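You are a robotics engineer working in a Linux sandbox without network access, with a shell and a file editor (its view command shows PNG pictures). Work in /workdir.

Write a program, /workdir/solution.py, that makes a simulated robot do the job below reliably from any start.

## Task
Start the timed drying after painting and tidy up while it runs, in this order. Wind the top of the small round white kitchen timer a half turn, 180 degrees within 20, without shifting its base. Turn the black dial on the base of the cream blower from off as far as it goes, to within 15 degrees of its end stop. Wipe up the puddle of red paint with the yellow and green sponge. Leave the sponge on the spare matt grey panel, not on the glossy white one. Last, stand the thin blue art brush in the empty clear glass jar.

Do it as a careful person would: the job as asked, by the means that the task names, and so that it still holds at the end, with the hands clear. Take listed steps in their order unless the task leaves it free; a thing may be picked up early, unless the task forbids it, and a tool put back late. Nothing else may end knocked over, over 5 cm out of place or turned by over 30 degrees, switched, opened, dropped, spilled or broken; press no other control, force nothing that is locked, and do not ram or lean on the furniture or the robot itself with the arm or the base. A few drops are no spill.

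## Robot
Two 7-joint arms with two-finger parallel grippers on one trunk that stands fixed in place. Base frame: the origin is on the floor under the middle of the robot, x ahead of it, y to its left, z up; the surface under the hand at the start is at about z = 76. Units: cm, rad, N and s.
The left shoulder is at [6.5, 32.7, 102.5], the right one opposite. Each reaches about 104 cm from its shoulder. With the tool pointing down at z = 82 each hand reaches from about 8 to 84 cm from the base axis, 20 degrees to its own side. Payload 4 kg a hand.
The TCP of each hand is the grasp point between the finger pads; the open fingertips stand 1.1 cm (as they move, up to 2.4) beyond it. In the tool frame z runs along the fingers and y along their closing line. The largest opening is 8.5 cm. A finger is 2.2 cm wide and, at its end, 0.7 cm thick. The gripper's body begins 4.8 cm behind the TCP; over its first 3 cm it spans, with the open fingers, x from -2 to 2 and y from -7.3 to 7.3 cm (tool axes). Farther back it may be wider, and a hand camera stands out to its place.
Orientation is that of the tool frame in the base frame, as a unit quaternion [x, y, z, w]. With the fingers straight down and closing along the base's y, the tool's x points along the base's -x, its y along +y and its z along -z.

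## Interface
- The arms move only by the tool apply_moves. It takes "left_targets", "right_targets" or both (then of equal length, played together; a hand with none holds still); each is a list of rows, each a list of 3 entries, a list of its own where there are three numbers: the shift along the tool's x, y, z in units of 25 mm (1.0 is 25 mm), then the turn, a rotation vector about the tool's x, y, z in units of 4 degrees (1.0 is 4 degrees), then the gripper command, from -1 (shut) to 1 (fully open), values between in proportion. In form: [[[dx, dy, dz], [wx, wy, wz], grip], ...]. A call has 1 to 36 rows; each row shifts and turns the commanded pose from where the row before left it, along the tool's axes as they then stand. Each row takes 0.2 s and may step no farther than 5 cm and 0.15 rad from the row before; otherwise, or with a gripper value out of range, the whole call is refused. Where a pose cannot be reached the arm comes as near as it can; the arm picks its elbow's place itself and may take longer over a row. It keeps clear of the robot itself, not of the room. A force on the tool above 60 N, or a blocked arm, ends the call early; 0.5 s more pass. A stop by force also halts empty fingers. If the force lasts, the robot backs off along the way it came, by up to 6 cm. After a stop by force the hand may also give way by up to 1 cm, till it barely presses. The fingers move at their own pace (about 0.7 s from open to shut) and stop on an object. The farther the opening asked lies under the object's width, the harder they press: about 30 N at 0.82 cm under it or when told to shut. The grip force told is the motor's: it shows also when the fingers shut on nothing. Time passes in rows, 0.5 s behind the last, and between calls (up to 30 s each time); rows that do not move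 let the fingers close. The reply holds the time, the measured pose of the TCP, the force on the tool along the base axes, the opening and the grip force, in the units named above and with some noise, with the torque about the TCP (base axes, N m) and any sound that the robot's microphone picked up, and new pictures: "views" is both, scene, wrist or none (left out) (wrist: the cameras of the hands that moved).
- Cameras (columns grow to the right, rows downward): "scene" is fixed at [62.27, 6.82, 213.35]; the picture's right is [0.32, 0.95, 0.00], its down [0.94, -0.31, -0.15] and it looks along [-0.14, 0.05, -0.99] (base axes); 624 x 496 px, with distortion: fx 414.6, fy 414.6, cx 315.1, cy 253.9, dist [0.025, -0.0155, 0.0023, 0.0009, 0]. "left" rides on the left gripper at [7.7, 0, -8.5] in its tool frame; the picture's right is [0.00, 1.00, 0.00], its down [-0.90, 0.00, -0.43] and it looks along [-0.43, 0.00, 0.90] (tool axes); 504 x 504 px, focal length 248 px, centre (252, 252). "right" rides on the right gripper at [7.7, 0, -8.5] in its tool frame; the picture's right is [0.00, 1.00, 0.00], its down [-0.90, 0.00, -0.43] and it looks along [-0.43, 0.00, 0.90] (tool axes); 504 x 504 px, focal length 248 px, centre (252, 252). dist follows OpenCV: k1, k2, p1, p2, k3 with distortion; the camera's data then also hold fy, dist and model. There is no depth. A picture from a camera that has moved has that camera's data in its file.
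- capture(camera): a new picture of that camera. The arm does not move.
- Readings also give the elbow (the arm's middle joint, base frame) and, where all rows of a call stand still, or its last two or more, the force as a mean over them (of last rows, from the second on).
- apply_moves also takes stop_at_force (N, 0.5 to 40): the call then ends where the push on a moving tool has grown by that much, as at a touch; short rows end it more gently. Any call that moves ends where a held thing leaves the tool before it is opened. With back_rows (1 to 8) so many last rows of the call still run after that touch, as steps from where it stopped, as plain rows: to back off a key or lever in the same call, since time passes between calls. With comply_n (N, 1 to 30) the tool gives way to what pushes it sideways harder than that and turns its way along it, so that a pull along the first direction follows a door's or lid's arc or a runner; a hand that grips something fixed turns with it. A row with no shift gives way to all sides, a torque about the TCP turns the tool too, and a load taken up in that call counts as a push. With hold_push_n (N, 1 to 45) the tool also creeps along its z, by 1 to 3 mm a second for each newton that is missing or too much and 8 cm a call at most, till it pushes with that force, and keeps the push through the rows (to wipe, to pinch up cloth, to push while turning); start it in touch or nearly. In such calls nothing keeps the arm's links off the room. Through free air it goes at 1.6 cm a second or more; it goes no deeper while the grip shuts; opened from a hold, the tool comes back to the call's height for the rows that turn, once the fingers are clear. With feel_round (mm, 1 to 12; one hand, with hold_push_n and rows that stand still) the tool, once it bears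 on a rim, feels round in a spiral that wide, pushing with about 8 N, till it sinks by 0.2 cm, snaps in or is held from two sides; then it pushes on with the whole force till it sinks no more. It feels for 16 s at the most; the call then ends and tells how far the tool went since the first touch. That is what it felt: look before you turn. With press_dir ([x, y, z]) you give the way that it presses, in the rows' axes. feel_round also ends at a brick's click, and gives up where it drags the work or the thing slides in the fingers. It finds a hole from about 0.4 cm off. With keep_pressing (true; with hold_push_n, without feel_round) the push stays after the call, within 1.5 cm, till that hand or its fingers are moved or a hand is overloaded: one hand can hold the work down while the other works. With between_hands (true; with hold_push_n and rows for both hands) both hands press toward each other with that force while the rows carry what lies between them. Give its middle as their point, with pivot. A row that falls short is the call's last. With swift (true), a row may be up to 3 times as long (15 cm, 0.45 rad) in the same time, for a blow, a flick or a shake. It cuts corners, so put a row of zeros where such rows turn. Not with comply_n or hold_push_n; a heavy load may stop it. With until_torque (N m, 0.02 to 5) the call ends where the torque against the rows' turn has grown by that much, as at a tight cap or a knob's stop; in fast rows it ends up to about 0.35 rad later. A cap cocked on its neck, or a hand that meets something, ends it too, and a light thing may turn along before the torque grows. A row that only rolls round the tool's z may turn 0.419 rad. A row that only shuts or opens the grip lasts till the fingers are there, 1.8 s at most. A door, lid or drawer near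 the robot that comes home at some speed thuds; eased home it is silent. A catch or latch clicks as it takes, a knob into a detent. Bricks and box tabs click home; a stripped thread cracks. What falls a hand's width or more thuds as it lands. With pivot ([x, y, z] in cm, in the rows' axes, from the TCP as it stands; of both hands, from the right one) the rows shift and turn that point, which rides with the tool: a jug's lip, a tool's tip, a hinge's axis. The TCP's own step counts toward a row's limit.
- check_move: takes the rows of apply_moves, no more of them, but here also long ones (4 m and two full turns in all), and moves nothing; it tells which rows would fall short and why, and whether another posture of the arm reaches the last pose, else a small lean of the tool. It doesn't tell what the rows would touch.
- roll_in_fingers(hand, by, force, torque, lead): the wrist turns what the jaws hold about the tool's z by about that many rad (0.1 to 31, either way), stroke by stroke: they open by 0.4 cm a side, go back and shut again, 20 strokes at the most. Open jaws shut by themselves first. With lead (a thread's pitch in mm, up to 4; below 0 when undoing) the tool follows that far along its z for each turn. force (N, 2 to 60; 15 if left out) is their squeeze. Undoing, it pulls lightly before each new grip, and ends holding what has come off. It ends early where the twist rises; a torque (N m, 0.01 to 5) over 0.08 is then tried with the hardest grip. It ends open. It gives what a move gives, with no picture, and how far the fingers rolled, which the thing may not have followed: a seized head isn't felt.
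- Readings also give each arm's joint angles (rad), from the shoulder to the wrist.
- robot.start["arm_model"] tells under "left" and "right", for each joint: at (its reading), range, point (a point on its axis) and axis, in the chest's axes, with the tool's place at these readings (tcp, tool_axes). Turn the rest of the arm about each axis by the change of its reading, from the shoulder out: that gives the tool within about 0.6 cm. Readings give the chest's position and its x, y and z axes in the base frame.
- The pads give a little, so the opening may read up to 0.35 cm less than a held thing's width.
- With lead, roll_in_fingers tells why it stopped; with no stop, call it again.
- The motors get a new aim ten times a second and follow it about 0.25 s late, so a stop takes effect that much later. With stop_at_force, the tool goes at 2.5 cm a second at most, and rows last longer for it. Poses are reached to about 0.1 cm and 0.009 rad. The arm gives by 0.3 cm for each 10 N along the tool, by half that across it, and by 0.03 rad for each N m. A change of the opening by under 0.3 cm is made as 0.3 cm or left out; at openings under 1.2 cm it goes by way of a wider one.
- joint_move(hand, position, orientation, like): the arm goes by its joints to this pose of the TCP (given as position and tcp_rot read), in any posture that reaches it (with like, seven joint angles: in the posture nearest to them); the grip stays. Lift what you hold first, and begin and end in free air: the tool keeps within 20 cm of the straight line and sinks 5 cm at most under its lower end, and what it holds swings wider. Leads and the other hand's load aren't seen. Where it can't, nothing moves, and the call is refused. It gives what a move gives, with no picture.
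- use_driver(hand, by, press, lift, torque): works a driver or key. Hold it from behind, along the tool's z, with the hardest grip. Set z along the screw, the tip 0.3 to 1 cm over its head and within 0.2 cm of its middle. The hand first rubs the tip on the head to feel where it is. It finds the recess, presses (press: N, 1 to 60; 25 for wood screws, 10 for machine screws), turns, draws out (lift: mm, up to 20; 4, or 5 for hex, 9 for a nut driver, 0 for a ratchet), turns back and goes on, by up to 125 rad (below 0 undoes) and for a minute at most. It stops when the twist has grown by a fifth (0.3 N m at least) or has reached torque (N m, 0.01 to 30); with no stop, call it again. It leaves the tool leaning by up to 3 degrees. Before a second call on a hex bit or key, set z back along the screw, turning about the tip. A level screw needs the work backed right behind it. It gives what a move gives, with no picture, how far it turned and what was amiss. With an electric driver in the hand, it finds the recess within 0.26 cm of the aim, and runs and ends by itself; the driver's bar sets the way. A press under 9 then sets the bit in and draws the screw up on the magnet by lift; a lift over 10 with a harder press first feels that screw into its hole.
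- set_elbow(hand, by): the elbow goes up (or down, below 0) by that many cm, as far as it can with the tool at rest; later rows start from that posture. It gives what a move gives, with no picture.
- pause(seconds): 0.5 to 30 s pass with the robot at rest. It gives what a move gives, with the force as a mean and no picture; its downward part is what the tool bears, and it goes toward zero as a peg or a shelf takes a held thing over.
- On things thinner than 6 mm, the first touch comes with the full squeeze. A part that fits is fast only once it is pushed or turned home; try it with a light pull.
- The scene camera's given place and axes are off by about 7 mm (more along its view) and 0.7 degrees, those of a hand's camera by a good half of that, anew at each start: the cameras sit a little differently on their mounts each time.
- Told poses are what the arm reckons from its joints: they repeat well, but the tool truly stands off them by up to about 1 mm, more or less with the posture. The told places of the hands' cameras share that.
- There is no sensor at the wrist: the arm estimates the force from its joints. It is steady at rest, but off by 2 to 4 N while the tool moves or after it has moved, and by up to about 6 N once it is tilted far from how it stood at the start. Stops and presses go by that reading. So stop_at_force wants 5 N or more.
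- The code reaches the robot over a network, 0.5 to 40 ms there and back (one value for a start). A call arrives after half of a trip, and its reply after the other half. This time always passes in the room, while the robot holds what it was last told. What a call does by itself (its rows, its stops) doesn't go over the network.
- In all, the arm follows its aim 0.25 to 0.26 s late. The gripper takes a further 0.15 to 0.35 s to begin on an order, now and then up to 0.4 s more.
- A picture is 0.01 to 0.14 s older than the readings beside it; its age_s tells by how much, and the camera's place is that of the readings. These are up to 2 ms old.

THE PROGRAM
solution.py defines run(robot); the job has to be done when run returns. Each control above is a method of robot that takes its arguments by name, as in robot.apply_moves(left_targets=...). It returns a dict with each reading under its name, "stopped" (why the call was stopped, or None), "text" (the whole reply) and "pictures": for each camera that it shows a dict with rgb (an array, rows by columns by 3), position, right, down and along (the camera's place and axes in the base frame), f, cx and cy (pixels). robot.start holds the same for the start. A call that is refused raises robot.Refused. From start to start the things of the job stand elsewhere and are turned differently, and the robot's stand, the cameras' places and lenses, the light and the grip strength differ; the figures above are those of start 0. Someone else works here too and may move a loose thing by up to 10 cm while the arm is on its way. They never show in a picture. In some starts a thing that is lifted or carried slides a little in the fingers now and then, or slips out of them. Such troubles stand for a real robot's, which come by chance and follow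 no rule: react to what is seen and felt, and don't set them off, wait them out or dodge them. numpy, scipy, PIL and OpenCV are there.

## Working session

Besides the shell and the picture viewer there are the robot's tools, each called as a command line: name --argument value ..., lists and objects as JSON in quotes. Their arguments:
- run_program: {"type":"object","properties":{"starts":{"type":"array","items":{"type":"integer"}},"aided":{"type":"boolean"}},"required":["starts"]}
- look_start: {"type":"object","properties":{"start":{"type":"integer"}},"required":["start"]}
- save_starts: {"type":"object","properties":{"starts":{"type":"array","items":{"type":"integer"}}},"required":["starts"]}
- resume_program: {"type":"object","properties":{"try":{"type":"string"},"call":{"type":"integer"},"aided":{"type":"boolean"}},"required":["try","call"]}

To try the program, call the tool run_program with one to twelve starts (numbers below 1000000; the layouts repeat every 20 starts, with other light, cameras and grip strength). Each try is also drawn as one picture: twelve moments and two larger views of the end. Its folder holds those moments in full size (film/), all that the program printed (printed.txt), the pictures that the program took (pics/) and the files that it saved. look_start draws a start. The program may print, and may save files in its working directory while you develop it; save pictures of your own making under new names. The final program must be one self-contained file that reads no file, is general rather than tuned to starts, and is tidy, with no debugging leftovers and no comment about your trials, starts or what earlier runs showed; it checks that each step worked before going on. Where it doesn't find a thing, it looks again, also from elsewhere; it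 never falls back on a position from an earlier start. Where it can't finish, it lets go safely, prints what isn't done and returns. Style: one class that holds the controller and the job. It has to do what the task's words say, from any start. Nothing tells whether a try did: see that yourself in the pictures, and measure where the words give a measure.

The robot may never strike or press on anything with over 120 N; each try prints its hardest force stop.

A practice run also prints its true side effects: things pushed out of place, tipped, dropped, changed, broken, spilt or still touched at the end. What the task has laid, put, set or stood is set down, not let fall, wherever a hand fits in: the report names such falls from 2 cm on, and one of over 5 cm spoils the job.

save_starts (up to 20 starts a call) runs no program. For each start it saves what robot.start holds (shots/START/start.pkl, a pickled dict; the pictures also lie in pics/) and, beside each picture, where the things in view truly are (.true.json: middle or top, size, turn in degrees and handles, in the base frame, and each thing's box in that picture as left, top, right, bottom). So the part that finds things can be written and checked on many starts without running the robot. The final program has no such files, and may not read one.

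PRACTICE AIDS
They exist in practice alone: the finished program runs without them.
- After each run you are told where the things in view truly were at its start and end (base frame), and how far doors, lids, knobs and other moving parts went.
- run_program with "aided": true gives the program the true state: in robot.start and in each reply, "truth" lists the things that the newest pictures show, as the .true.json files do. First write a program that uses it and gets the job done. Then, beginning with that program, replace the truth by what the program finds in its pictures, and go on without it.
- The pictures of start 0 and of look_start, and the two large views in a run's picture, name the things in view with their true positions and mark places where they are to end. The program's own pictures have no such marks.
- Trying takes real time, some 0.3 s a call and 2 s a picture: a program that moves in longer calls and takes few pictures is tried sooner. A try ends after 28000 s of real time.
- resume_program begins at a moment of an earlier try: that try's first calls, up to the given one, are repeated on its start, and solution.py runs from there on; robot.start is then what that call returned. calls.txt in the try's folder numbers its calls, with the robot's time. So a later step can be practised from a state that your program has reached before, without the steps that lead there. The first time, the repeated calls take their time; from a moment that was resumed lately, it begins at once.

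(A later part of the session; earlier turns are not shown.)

```bash
cd /workdir && cat src/d_job.py src/z_dev.py
```

```text
    # ------------------------------------------------------------------ finding

    def look(self, hand):
        return self.make_view(hand, self.robot.capture(camera=hand)["pictures"][hand])

    def spot(self, name, view, near=None, half=None, doubt=0.2):
        """Seek a thing in a view, round a place or all over the table, and remember where it is."""
        if near is None:
            near, half, doubt = (58, 0), (40, 80), 0
        found = getattr(self, "see_" + name)(view, near, half)
        if not found or found["score"] < SURE[name] * (1 - doubt):
            return None
        self.known[name] = found
        return found

    def viewpoints(self, hand):
        side = 1 if hand == "left" else -1
        return [(np.array([x, side * y, TABLE + z], float), side * heading, tilt)
                for x, y, z, heading, tilt in ((42, 36, 36, 0, 0), (64, 22, 30, -10, 50), (58, 12, 34, 0, 32),
                                               (40, 10, 30, 0, 0), (38, 54, 34, 0, 0), (38, 24, 26, -60, 10),
                                               (66, 4, 26, -15, 35))]

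    def survey(self):
        """Bring both arms into a known posture, calibrate their cameras and look the table over."""
        for hand in HANDS:
            position, axes = self.pose(hand)
            way = axes.T @ (self.home(hand)[0] - position)
            count = int(np.linalg.norm(way) / 4) + 1
            self.grip[hand] = 1.0
            self.play(hand, [(way / count, np.zeros(3))] * count)
        for hand in HANDS:
            self.swing(hand, *self.home(hand))
        views = []
        for hand in reversed(HANDS):
            own = []
            for pose in self.viewpoints(hand)[3::-1]:
                self.travel(hand, *pose)
                own.append(self.look(hand))
            spare = self.viewpoints(hand)[4:]
            while self.calibrate(hand, own) < 0.5 and spare:
                self.travel(hand, *spare.pop())
                own.append(self.look(hand))
                self.go_home(hand)
            views += own
        for name in SURE:
            found = [self.spot(name, view) for view in views]
            if any(found):
                self.known[name] = max(filter(None, found), key=lambda thing: thing["score"])

    def find(self, name):
        """Where a thing was last seen; if it is lost, the empty hands seek it from one place after another."""
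        if name in self.known:
            return self.known[name]
        hands = [hand for hand in HANDS if hand not in self.taken_from]
        for hand in hands:
            self.go_home(hand)
        for poses in zip(*map(self.viewpoints, hands)):
            for hand, pose in zip(hands, poses):
                self.travel(hand, *pose)
                found = self.spot(name, self.look(hand))
                self.go_home(hand)
                if found:
                    return found
        raise RuntimeError(f"the {name} can't be found")

    def close_in(self, name, plan, tolerance):
        """Put open fingers round a thing, looking at every stage, since it may be moved meanwhile.

        The plan gives the hand, the grasp pose and the opening for a thing as seen.
        """
        hand = None
        for _ in range(5):
            thing = self.find(name)
            new_hand, (position, heading, tilt), opening = plan(thing)
            if hand and hand != new_hand:
                self.go_home(hand)
            hand, back = new_hand, -self.tool_axes(heading, tilt)[:, 2]
            self.travel(hand, position + 13 * back, heading, tilt)
            self.fingers(hand, opening)
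            for distance, leeway in ((4.5, 2.5), (0, 1.5), (0, tolerance)):
                seen = self.spot(name, self.look(hand), thing["place"], 15)
                if not seen or self.apart(seen["place"], thing["place"]) > leeway:
                    break
                _, (position, new_heading, _), _ = plan(seen, (hand, heading, tilt))
                if abs(new_heading - heading) > 12:
                    break
                thing, heading = seen, self.unwound(hand, position, new_heading)
                if distance or leeway == tolerance:
                    arrived = self.move(hand, (position + distance * back, heading, tilt), step=2.5)
                else:
                    arrived = (self.move(hand, (position + 4.5 * back, heading, tilt), rest=0)
                               and not self.feel_down(hand, position))
                if not arrived:
                    break
            else:
                return hand
            self.move(hand, position + 13 * back, step=2.5)
            if not seen:
                self.lift(hand, 14)
                if not self.spot(name, self.look(hand), thing["place"], 25):
                    del self.known[name]
        raise RuntimeError(f"the fingers can't get round the {name}")

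    # ------------------------------------------------------------------ timer and dial

    def plan_turn(self, name, position, hands, stroke, tilts, opening):
        """The hand, first heading and tilt that best sweep a stroke about the upright through a place."""
        options = []
        for hand in hands:
            for tilt in tilts:
                for swerve in (0, 10, -10, 20, -20):
                    middle = self.bearing(hand, position) + swerve
                    ease = min(self.ease(hand, position, middle + part * stroke, tilt, opening, name)
                               for part in (-0.5, 0, 0.5))
                    options.append((ease, hand, middle + stroke / 2, tilt))
                    if ease == 1:
                        return options[-1][1:]
        ease, *stance = max(options)
        self.check(ease > 0, f"the {name} is out of reach")
        return stance

    def plan_timer(self, timer, stance=None):
        position = self.level(timer["place"], TIMER_HEIGHT)
        hands = HANDS if position[1] > 0 else HANDS[::-1]
        hand, heading, tilt = stance or self.plan_turn("timer", position, hands, WINDING / 3,
                                                       (0, 12, 22, 30, 38), FULL_OPENING)
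        return hand, (position, heading, tilt), FULL_OPENING

    def wind_timer(self):
        """Wind clockwise in strokes, bearing down so that the table holds the loose base."""
        hand = self.close_in("timer", self.plan_timer, 0.6)
        position, heading, tilt = self.at[hand]
        pressed = position - 0.2 * self.direction(self.bearing(hand, position))
        while self.wound < WINDING - 6:
            stroke = min(WINDING / 3 + 1, WINDING - self.wound)
            self.check(self.move(hand, (position, heading, tilt)), "the hand met something at the timer")
            idle = self.force(hand)[2]
            self.fingers(hand, 0)
            self.check(abs(self.opening(hand) - 2 * TIMER_RADIUS) < 0.5, "the timer isn't in the fingers")
            for depth in (1.3, 1.6, 1.9):
                self.move(hand, pressed - depth * UP, step=0.5, pressing=True)
                if self.force(hand)[2] - idle > 11:
                    break
            self.check(self.force(hand)[2] - idle > 6, "the timer's base isn't held down")
            whole = self.move(hand, (pressed - depth * UP, heading - stroke, tilt), pressing=True)
            self.wound += heading - self.at[hand][1]
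            self.move(hand, position, step=0.7, pressing=True, rest=0)
            self.fingers(hand, FULL_OPENING)
            self.check(whole, "the hand met something while winding")
        self.move(hand, position + 4 * UP, position + 13 * UP)
        seen = self.spot("timer", self.look(hand), position, 5)
        self.check(seen and self.apart(seen["place"], position) < 1.5, "the timer's base did not stay put")

    def plan_dial(self, dial, stance=None):
        """From the front and low, for the blower's head hangs close over the dial."""
        position = self.level(dial["place"], DIAL_HEIGHT + 0.4)
        if not stance:
            back = dial["heading"] + self.dialled - DIAL_OFF
            behind, left, height = HEAD_FACE
            face = self.level(position + behind * self.direction(back) + left * self.direction(back + 90), height)
            self.blower_head = face, self.tool_axes(back, HEAD_PITCH)[:, 0]
            stance = self.plan_turn("dial", position, HANDS, DIAL_STROKE, range(48, 70, 4), DIAL_OPENING)
        return stance[0], (position, *stance[1:]), DIAL_OPENING

    def turn_dial(self):
        """Turn clockwise in strokes until the pointer goes no farther."""
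        timer_hand = max(HANDS, key=lambda each: self.at[each][0][0])
        if timer_hand != self.plan_dial(self.find("dial"))[0]:
            self.go_home(timer_hand)
        hand = self.close_in("dial", self.plan_dial, 0.6)
        position, heading, tilt = self.at[hand]
        gain = DIAL_STROKE
        try:
            for _ in range(7):
                pointer = self.known["dial"]["heading"]
                self.fingers(hand, 0)
                self.check(abs(self.opening(hand) - 2 * DIAL_RADIUS) < 0.6, "the dial isn't in the fingers")
                self.move(hand, (position, heading - DIAL_STROKE, tilt), turn=4, pressing=True, until_torque=0.25)
                self.fingers(hand, DIAL_OPENING)
                self.move(hand, (position, heading, tilt))
                seen = self.spot("dial", self.look(hand), position, 2)
                self.check(seen, "the dial went out of sight")
                gain = self.wrap(pointer - seen["heading"])
                self.dialled += gain
                if gain < 7 and self.dialled > 60:
                    break
        finally:
            self.fingers(hand, DIAL_OPENING)
            self.move(hand, position - 13 * self.pose(hand)[1][:, 2], step=3)
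        self.check(gain < 7 and self.dialled > 60, "the dial did not come to its stop")
        self.go_home(hand)

    # ------------------------------------------------------------------ sponge

    def plan_sponge(self, sponge, stance=None):
        """From above, across its width."""
        position = self.level(sponge["place"], SPONGE_HEIGHT + self.ground(sponge["place"]))
        if stance:
            hand, heading, tilt = stance
            return hand, (position, heading + self.wrap(sponge["heading"] - heading, 180), tilt), FULL_OPENING
        hand = "left" if self.find("panel")["place"][1] > 0 else "right"
        headings = self.wrap(sponge["heading"] + np.array([0, 180]))
        heading = max(headings, key=lambda h: self.ease(hand, position, h, 0, FULL_OPENING) - abs(h) / 1000)
        return hand, (position, heading, 0), FULL_OPENING

    def on_panel(self, point, margin):
        panel = self.find("panel")
        way = [self.direction(panel["heading"] + turn) @ (point - panel["place"]) for turn in (0, 90)]
        return bool(np.all(np.abs(way) < np.array(PANEL_SIZE) / 2 - margin))

    def ground(self, point):
        return PANEL_HEIGHT * self.on_panel(point, 0)

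    def take_sponge(self):
        """The hand that holds the sponge, after picking it up if need be."""
        if not self.taken_from:
            hand = self.close_in("sponge", self.plan_sponge, 0.8)
            self.taken_from[hand] = self.at[hand]
            self.fingers(hand, SPONGE_SIZE[1] - 2.2)
            self.lift(hand, CARRY_GAP)
            self.check_sponge(hand)
        return next(iter(self.taken_from))

    def check_sponge(self, hand):
        """The sponge's green top has to show between the pads.  Returns the view."""
        view = self.look(hand)
        position, axes = self.pose(hand)
        patch, _ = self.rectify(view, position + 2 * axes[:, 0], (1.5, 1.0), 0.2, axes.T[:2])
        self.check(self.colours(patch)["green"].mean() > 0.5 and self.state[hand + "_grasp_force"] > 1.5,
                   "the sponge isn't in the fingers")
        return view

    def carry_sponge(self, hand, place, heading):
        """Take the sponge over a place: just above the table, unless the way there is too tight."""
        start, old_heading, _ = self.at[hand]
        goal = self.level(place, SPONGE_HEIGHT + CARRY_GAP)
        heading = self.unwound(hand, goal, heading)
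        way = np.linspace(np.r_[start[:2], goal[2], old_heading], np.r_[goal, heading], 15)
        tight = (min(self.clearance(point[:3], point[3], 0, SPONGE_SIZE[1]) for point in way[1:-1]) < 0.5
                 or min(self.apart(point, self.known[name]["place"]) for point in way[1:-1]
                        for name in ("jar", "timer") if name in self.known) < 9.5)
        self.travel(hand, goal, heading, 0, height=SPONGE_HEIGHT + (JAR_HEIGHT + 2.5 if tight else CARRY_GAP))
        return self.check_sponge(hand)

    def obstacles(self, view, puddle):
        """The places round the puddle where something other than the sponge lies on the table."""
        patch, points = self.rectify(view, puddle["place"], 13, 0.25)
        seen = self.colours(patch)
        paint = cv2.fillConvexPoly(np.zeros(patch.shape[:2], np.uint8),
                                   np.int32((puddle["outline"] - points[0, 0])[:, 1::-1] / 0.25), 1)
        sponge = cv2.dilate(np.uint8(seen["green"] > 0.8), np.ones((17, 17)))
        taken = (seen["table"] < 0.3) & (cv2.dilate(paint, np.ones((7, 7))) == 0) & (sponge == 0)
        return points[cv2.erode(np.uint8(taken), np.ones((2, 2))) > 0]

    def plan_wipe(self, hand, outline, obstacles):
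        """The heading and the turning points of a to-and-fro wipe that covers the paint and meets the least."""
        length, width = SPONGE_SIZE
        options = []
        for heading in range(-120, 121, 10):
            axes = np.array([self.direction(heading), self.direction(heading + 90)])
            low, high = (outline @ axes.T).min(axis=0), (outline @ axes.T).max(axis=0)
            middle = (low + high) / 2
            for overrun in (3.0, 2.0, 1.0):
                swing = np.maximum((high - low - SPONGE_SIZE) / 2 + [0.8, overrun], [0.3, 2.0])
                swept = np.all(np.abs(obstacles @ axes.T - middle) < swing + [length / 2 + 0.5, width / 2 + 0.5], 1)
                corners = [self.level((middle + swing * signs) @ axes, SPONGE_HEIGHT)
                           for signs in ((-1, -1), (-1, 1), (1, 1), (1, -1))]
                room = min(self.clearance(corner, heading, 0, width) for corner in corners)
                cost = swept.sum() / 8 + 6 * max(0, 1.5 - room) - overrun + swing[0] + abs(heading) / 90
                options.append((cost, heading, corners))
        return min(options, key=lambda option: option[0])[1:]

    def wipe_puddle(self):
        puddle = self.find("puddle")
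        hand = self.plan_sponge(self.find("sponge"))[0]
        self.travel(hand, self.level(puddle["place"], 24) - [3, 0, 0], 0, 8)
        view = self.look(hand)
        puddle = self.spot("puddle", view, puddle["place"], 12) or puddle
        if "jar" in self.known:
            self.spot("jar", view, self.known["jar"]["place"], 12)
        obstacles, paint = self.obstacles(view, puddle), puddle["outline"]
< truncated lines 282-302 >
...e, in and round the puddle's outline."""
        patch, points = self.rectify(view, puddle["place"], 10, 0.2)
        near = cv2.fillConvexPoly(np.zeros(patch.shape[:2], np.uint8),
                                  np.int32((puddle["outline"] - points[0, 0])[:, 1::-1] / 0.2), 1)
        red = np.uint8(self.colours(patch)["red"] > 0.1) & cv2.dilate(near, np.ones((15, 15)))
        return points[cv2.erode(red, np.ones((2, 2))) > 0]

    def put_sponge_away(self):
        hand = self.take_sponge()
        for _ in range(4):
            panel = self.find("panel")
            view = self.carry_sponge(hand, panel["place"] - [6, 0, 0], 0)
            seen = self.spot("panel", view, panel["place"], 12, doubt=0.4)
            if not seen:
                self.lift(hand, 14)
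                seen = self.spot("panel", self.check_sponge(hand), panel["place"], 20, doubt=0.4)
            if not seen:
                del self.known["panel"]
            elif self.apart(seen["place"], panel["place"]) < 2.5:
                break
        else:
            raise RuntimeError("the panel can't be made out")
        self.carry_sponge(hand, seen["place"], 0)
        self.feel_down(hand, self.level(seen["place"], SPONGE_HEIGHT + PANEL_HEIGHT - 0.2))
        self.fingers(hand, FULL_OPENING)
        del self.taken_from[hand], self.known["sponge"]
        self.lift(hand, 16)
        view = self.look(hand)
        self.spot("panel", view, seen["place"], 14, doubt=0.4)
        self.spot("sponge", view, seen["place"], 14)
        self.check(self.on_panel(self.find("sponge")["place"], 4.0), "the sponge isn't on the panel")
        self.go_home(hand)

    # ------------------------------------------------------------------ brush

    def plan_brush(self, brush, stance=None):
        """By the thick of the handle, the camera over the bristles, leaning only to clear the jar."""
        def grasp(tilt):
            reach = PAD_REACH - 0.05
            place = brush["foot"] + (BRUSH_GRIP - reach * np.sin(np.radians(tilt))) * brush["way"]
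            return self.level(place, 0.1 + reach * np.cos(np.radians(tilt)) + abs(np.sin(np.radians(tilt))))

        if stance:
            hand, heading, tilt = stance
            return hand, (grasp(tilt), heading + self.wrap(brush["heading"] - heading), tilt), 3.5
        hands = HANDS if brush["place"][1] > -5 else HANDS[::-1]
        options = [(self.ease(hand, grasp(tilt), brush["heading"], tilt, 3.5) - abs(tilt) / 60 - rank / 2, hand, tilt)
                   for rank, hand in enumerate(hands) for tilt in (0, 8, 16, 24, -12)]
        _, hand, tilt = max(options)
        return hand, (grasp(tilt), brush["heading"], tilt), 3.5

    def brush_pose(self, held, jar, heading, out, height):
        """The tool pose that sets the held brush's foot this far out from the jar's axis and this high."""
        foot, way = held
        tilt = min(90 - BRUSH_LEAN + np.degrees(np.arctan2(way[2], way[0])), 80)
        place = self.level(jar["place"] + out * self.direction(heading), height)
        return place - self.tool_axes(heading, tilt) @ foot, heading, tilt

    def plan_standing(self, hand, held, jar):
        """The side from which the hand comes to the jar."""
        def ease(heading):
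            poses = [self.brush_pose(held, jar, heading, *foot) for foot in (FOOT_OVER_JAR, FOOT_IN_JAR)]
            poses.append((poses[1][0] - 10 * self.tool_axes(*poses[1][1:])[:, 2], *poses[1][1:]))
            room = min(self.posture(hand, *pose)[1] for pose in poses)
            gap = min(self.clearance(*pose, 4.0, "jar") for pose in poses)
            return min(room, 0.6, gap / 5) - abs(self.wrap(heading - self.bearing(hand, jar["place"]))) / 1000

        heading = max(range(-180, 180, 15), key=ease)
        self.check(ease(heading) > -0.15, "the jar is out of reach")
        return self.unwound(hand, jar["place"], heading)

    def plan_watching(self, hand, jar, heading):
        """Poses from which this hand sees the jar and the other hand's brush from the side, best first."""
        joints = np.array(self.state[self.other(hand) + "_joint angles"])
        tcp, _, points, _ = self.forward(self.other(hand), joints)
        corners = [points[1], points[3], points[5], tcp, tcp - 14 * UP]
        arm = np.concatenate([np.linspace(a, b, 8) for a, b in zip(corners, corners[1:])])
        options = []
        for side in range(-180, 180, 15):
            pose = self.level(jar["place"] + 22 * self.direction(side), 28), side, -20
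            across = abs(np.sin(np.radians(side - heading)))
            if across > 0.55:
                way = np.linspace(self.at[hand][0], pose[0], 6)
                middles = np.concatenate([self.hand_balls(*pose, FULL_OPENING)[0], way, way + 25 * UP])
                gap = np.linalg.norm(middles[:, None] - arm, axis=2).min()
                fit = min(self.ease(hand, *pose, FULL_OPENING), (gap - 12) / 6)
                if fit > 0:
                    options.append((fit + across / 2, pose))
        return [pose for _, pose in sorted(options, key=lambda option: -option[0])]

    def watch(self, hand):
        """The jar, and the brush's foot and way in the tool's axes, as the other hand sees them."""
        view = self.look(self.other(hand))
        position, axes = self.pose(hand)
        brush, held = self.see_brush(view, position, 20, axes.T[::2]), None
        if brush and brush["score"] > 0.8 * SURE["brush"]:
            held = axes.T @ (brush["foot"] - position), axes.T @ brush["way"]
        return self.spot("jar", view, self.known["jar"]["place"], 13), held

    def check_brush(self, hand):
        self.check(0.3 < self.opening(hand) < 1.4, "the brush isn't in the fingers")

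    def take_brush(self):
        hand = self.close_in("brush", self.plan_brush, 0.7)
        self.taken_from[hand] = self.at[hand]
        position, axes = self.pose(hand)
        brush = self.known.pop("brush")
        self.fingers(hand, 0)
        self.check_brush(hand)
        self.lift(hand, 4)
        self.check_brush(hand)
        return hand, (axes.T @ (brush["foot"] - position) * [1, 0, 1], axes.T @ brush["way"] * [1, 0, 1])

    def aim_brush(self, hand, held):
        """Hold the brush's foot over the jar's mouth, watched by the other hand.  Returns how it lies in the hand."""
        watcher, heading, posts = self.other(hand), None, []
        for _ in range(7):
            jar = self.find("jar")
            if heading is None:
                heading = self.plan_standing(hand, held, jar)
            pose = self.brush_pose(held, jar, heading, *FOOT_OVER_JAR)
            self.travel(hand, *pose, height=JAR_HEIGHT + BRUSH_GRIP + 4)
            self.check_brush(hand)
            if not posts:
                posts = self.plan_watching(watcher, jar, heading)
                self.check(posts, "there is no place to watch the jar from")
            self.travel(watcher, *posts[0])
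            seen, now_held = self.watch(hand)
            if not seen or not now_held:
                self.check_brush(hand)
                posts.pop(0)
                self.go_home(watcher)
                continue
            held = now_held
            if self.apart(seen["place"], jar["place"]) > 4:
                self.go_home(watcher)
                heading, posts = None, []
            elif np.linalg.norm(self.brush_pose(held, seen, heading, *FOOT_OVER_JAR)[0] - pose[0]) < 2.5:
                return heading, held
        raise RuntimeError("the brush can't be lined up with the jar")

    def through_mouth(self, foot, way, jar):
        """Whether a brush passes down through the jar's mouth."""
        depth = TABLE + JAR_HEIGHT - foot[2]
        return (depth > 3 and way[2] > 0.5 and self.apart(foot, jar["place"]) < JAR_RADIUS + 0.5
                and self.apart(foot + way * depth / way[2], jar["place"]) < JAR_RADIUS + 0.5)

    def stand_brush(self):
        self.find("jar")
        hand, held = self.take_brush()
        for _ in range(3):
            heading, held = self.aim_brush(hand, held)
            jar = self.known["jar"]
            poses = [self.brush_pose(held, jar, heading, *foot) for foot in
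                     (FOOT_OVER_JAR, (0, JAR_HEIGHT - 1.5), (FOOT_IN_JAR[0], 2.5), FOOT_IN_JAR)]
            self.check(self.clearance(*poses[-1], 1.0) > 0, "the brush is held too short to reach the jar's bottom")
            self.move(hand, *poses[:-1], step=2, stop_at_force=8)
            self.feel_down(hand, poses[-1][0])
            self.check_brush(hand)
            seen, now_held = self.watch(hand)
            held = now_held or held
            position, axes = self.pose(hand)
            foot = position + axes @ held[0]
            if seen and foot[2] < TABLE + 2.2 and self.through_mouth(foot, axes @ held[1], seen):
                break
            self.lift(hand, JAR_HEIGHT + 3)
        else:
            raise RuntimeError("the brush doesn't go into the jar")
        self.fingers(hand, 4.0)
        del self.taken_from[hand]
        self.move(hand, position - 10 * axes[:, 2], step=2)
        self.check(all(self.blue_in_mouth(self.look(each)) for each in HANDS), "the brush doesn't stand in the jar")

    def blue_in_mouth(self, view):
        """Whether the brush's handle crosses the jar's mouth in this view."""
        patch, points = self.rectify(view, self.known["jar"]["place"], JAR_RADIUS + 0.5, 0.1)
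        inside = np.linalg.norm(points - self.known["jar"]["place"], axis=2) < JAR_RADIUS + 0.5
        return self.colours(patch)["blue"][inside].sum() * 0.1 ** 2 > 0.5

    # ------------------------------------------------------------------ the whole job

    def let_go(self):
        """Set down what a hand still holds where it was picked up, and clear both hands."""
        for hand in list(self.at):
            if hand not in self.taken_from:
                if self.opening(hand) < FULL_OPENING - 0.3:
                    self.fingers(hand, min(FULL_OPENING, self.opening(hand) + 2.5))
                self.lift(hand, max(0, TABLE + TRAVEL_HEIGHT - self.pose(hand)[0][2]))
                self.go_home(hand)
        for hand, (position, heading, tilt) in list(self.taken_from.items()):
            if self.opening(hand) > 0.3 and self.state[hand + "_grasp_force"] > 1.5:
                self.lift(hand, max(0, TABLE + JAR_HEIGHT + BRUSH_GRIP + 4 - self.pose(hand)[0][2]))
                self.travel(hand, position + 4 * UP, heading, tilt, height=JAR_HEIGHT + BRUSH_GRIP + 4)
                self.feel_down(hand, position)
                self.fingers(hand, min(FULL_OPENING, 2 * self.opening(hand) + 2))
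            del self.taken_from[hand]
            self.lift(hand, 12)
            self.go_home(hand)

    def attempt(self, step, tries):
        for _ in range(tries):
            try:
                step()
                return True
            except (RuntimeError, self.robot.Refused) as trouble:
                print(f"{step.__name__}: {trouble}")
            try:
                self.let_go()
            except (RuntimeError, self.robot.Refused) as trouble:
                print(f"letting go: {trouble}")
                return False
        return False

    def run(self):
        steps = [("look the table over", self.survey, 2),
                 ("wind the timer", self.wind_timer, 3),
                 ("turn the blower's dial", self.turn_dial, 3),
                 ("wipe up the paint", self.wipe_puddle, 4),
                 ("leave the sponge on the grey panel", self.put_sponge_away, 4),
                 ("stand the brush in the jar", self.stand_brush, 4)]
        for number, (_, step, tries) in enumerate(steps):
            if not self.attempt(step, tries):
                print("Not done: " + "; ".join(text for text, _, _ in steps[number:]))
                return
        print("All done.")


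def run(robot):
    Job(robot).run()


# ---- development wrapper
import builtins, pickle, traceback, time
_log = open('log.txt', 'a')
np.set_printoptions(precision=2, suppress=True, linewidth=200)
_print = builtins.print
def log(*a): _print(*a, file=_log, flush=True)
def print(*a): log('PRINT', *a); _print(*a)
class Dev(Job):
    n = 0
    truth = {}
    def tr(self, rep):
        for t in rep.get('truth', []) or []:
            if 'pebble' not in t['name']: self.truth[t['name']] = t
    def play(self, hand, rows, **o):
        r = super().play(hand, rows, **o); s = self.state
        heard = [l for l in s['text'].split('\n') if l.startswith('heard')]
        p, R = self.pose(hand)
        if len(rows) > 0: log(f"  t={s['clock']:.1f} {hand[0]} n={len(rows)} p={p} h={np.degrees(np.arctan2(R[0,1],-R[1,1])):.1f} t={np.degrees(np.arctan2(R[2,0],-R[2,2])):.1f} F={s[hand+'_ft_force']} Tz={s[hand+'_ft_torque'][2]} w={self.opening(hand)} g={s[hand+'_grasp_force']}", o or '', s['stopped'] or '', heard or '')
        return r
    def calibrate(self, hand, views):
        r = super().calibrate(hand, views); log('  CAL', hand, self.mount_error[hand], r); return r
    def swing(self, hand, *a):
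        log('  SWING', hand, a); super().swing(hand, *a)
    def look(self, hand):
        rep = self.robot.capture(camera=hand); self.truth = {}; self.tr(rep); self.n += 1
        pickle.dump(dict(pic=rep['pictures'][hand], cam=hand, pose=self.pose(hand), truth=list(self.truth.values()), error=self.mount_error[hand], tint=self.table_tint.get(hand), width=self.opening(hand)), open('v%02d.pkl' % self.n, 'wb'))
        v = self.make_view(hand, rep['pictures'][hand]); v['n'] = self.n; v['truth'] = self.truth
        log(f'  LOOK v{self.n:02d}', hand, {k: t['now'] for k, t in self.truth.items() if 'now' in t} or '', {'base': self.truth['kitchen timer'].get('yaw')} if 'kitchen timer' in self.truth else '')
        return v
    def spot(self, name, view, *a, **k):
        f = super().spot(name, view, *a, **k)
        t = view['truth'].get({'timer': 'dial', 'dial': 'blower dial', 'panel': 'bare panel', 'jar': 'rinsing jar', 'brush': 'art brush'}.get(name, name))
        if f or a: log(f"  SPOT {name} v{view['n']:02d}", f and '%s s=%.2f h=%.0f' % (f['place'][:2], f['score'], f.get('heading', 0)), ('err %s' % (f['place'][:2] - (t.get('centre') or t['top'])[:2])) if f and t else '')
        return f
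    def watch(self, hand):
        r = super().watch(hand); p, R = self.pose(hand); t = self.truth.get('art brush')
        log('  WATCH', r[1], ('err', p + R @ (r[1][0] + 11.25 * r[1][1]) - t['centre']) if t and r[1] else ''); return r
    def paint_left(self, *a):
        r = super().paint_left(*a); log('  PAINT', len(r)); return r
    def attempt(self, step, tries):
        t = time.process_time(); log('STEP', step.__name__, self.state['clock']); r = super().attempt(step, tries)
        log('END', step.__name__, r, self.state['clock'], 'cpu %.1f' % (time.process_time() - t), 'wound', self.wound, 'dialled', self.dialled); return r
def run(robot):
    try: Dev(robot).run()
    except Exception: log(traceback.format_exc()); raise
```

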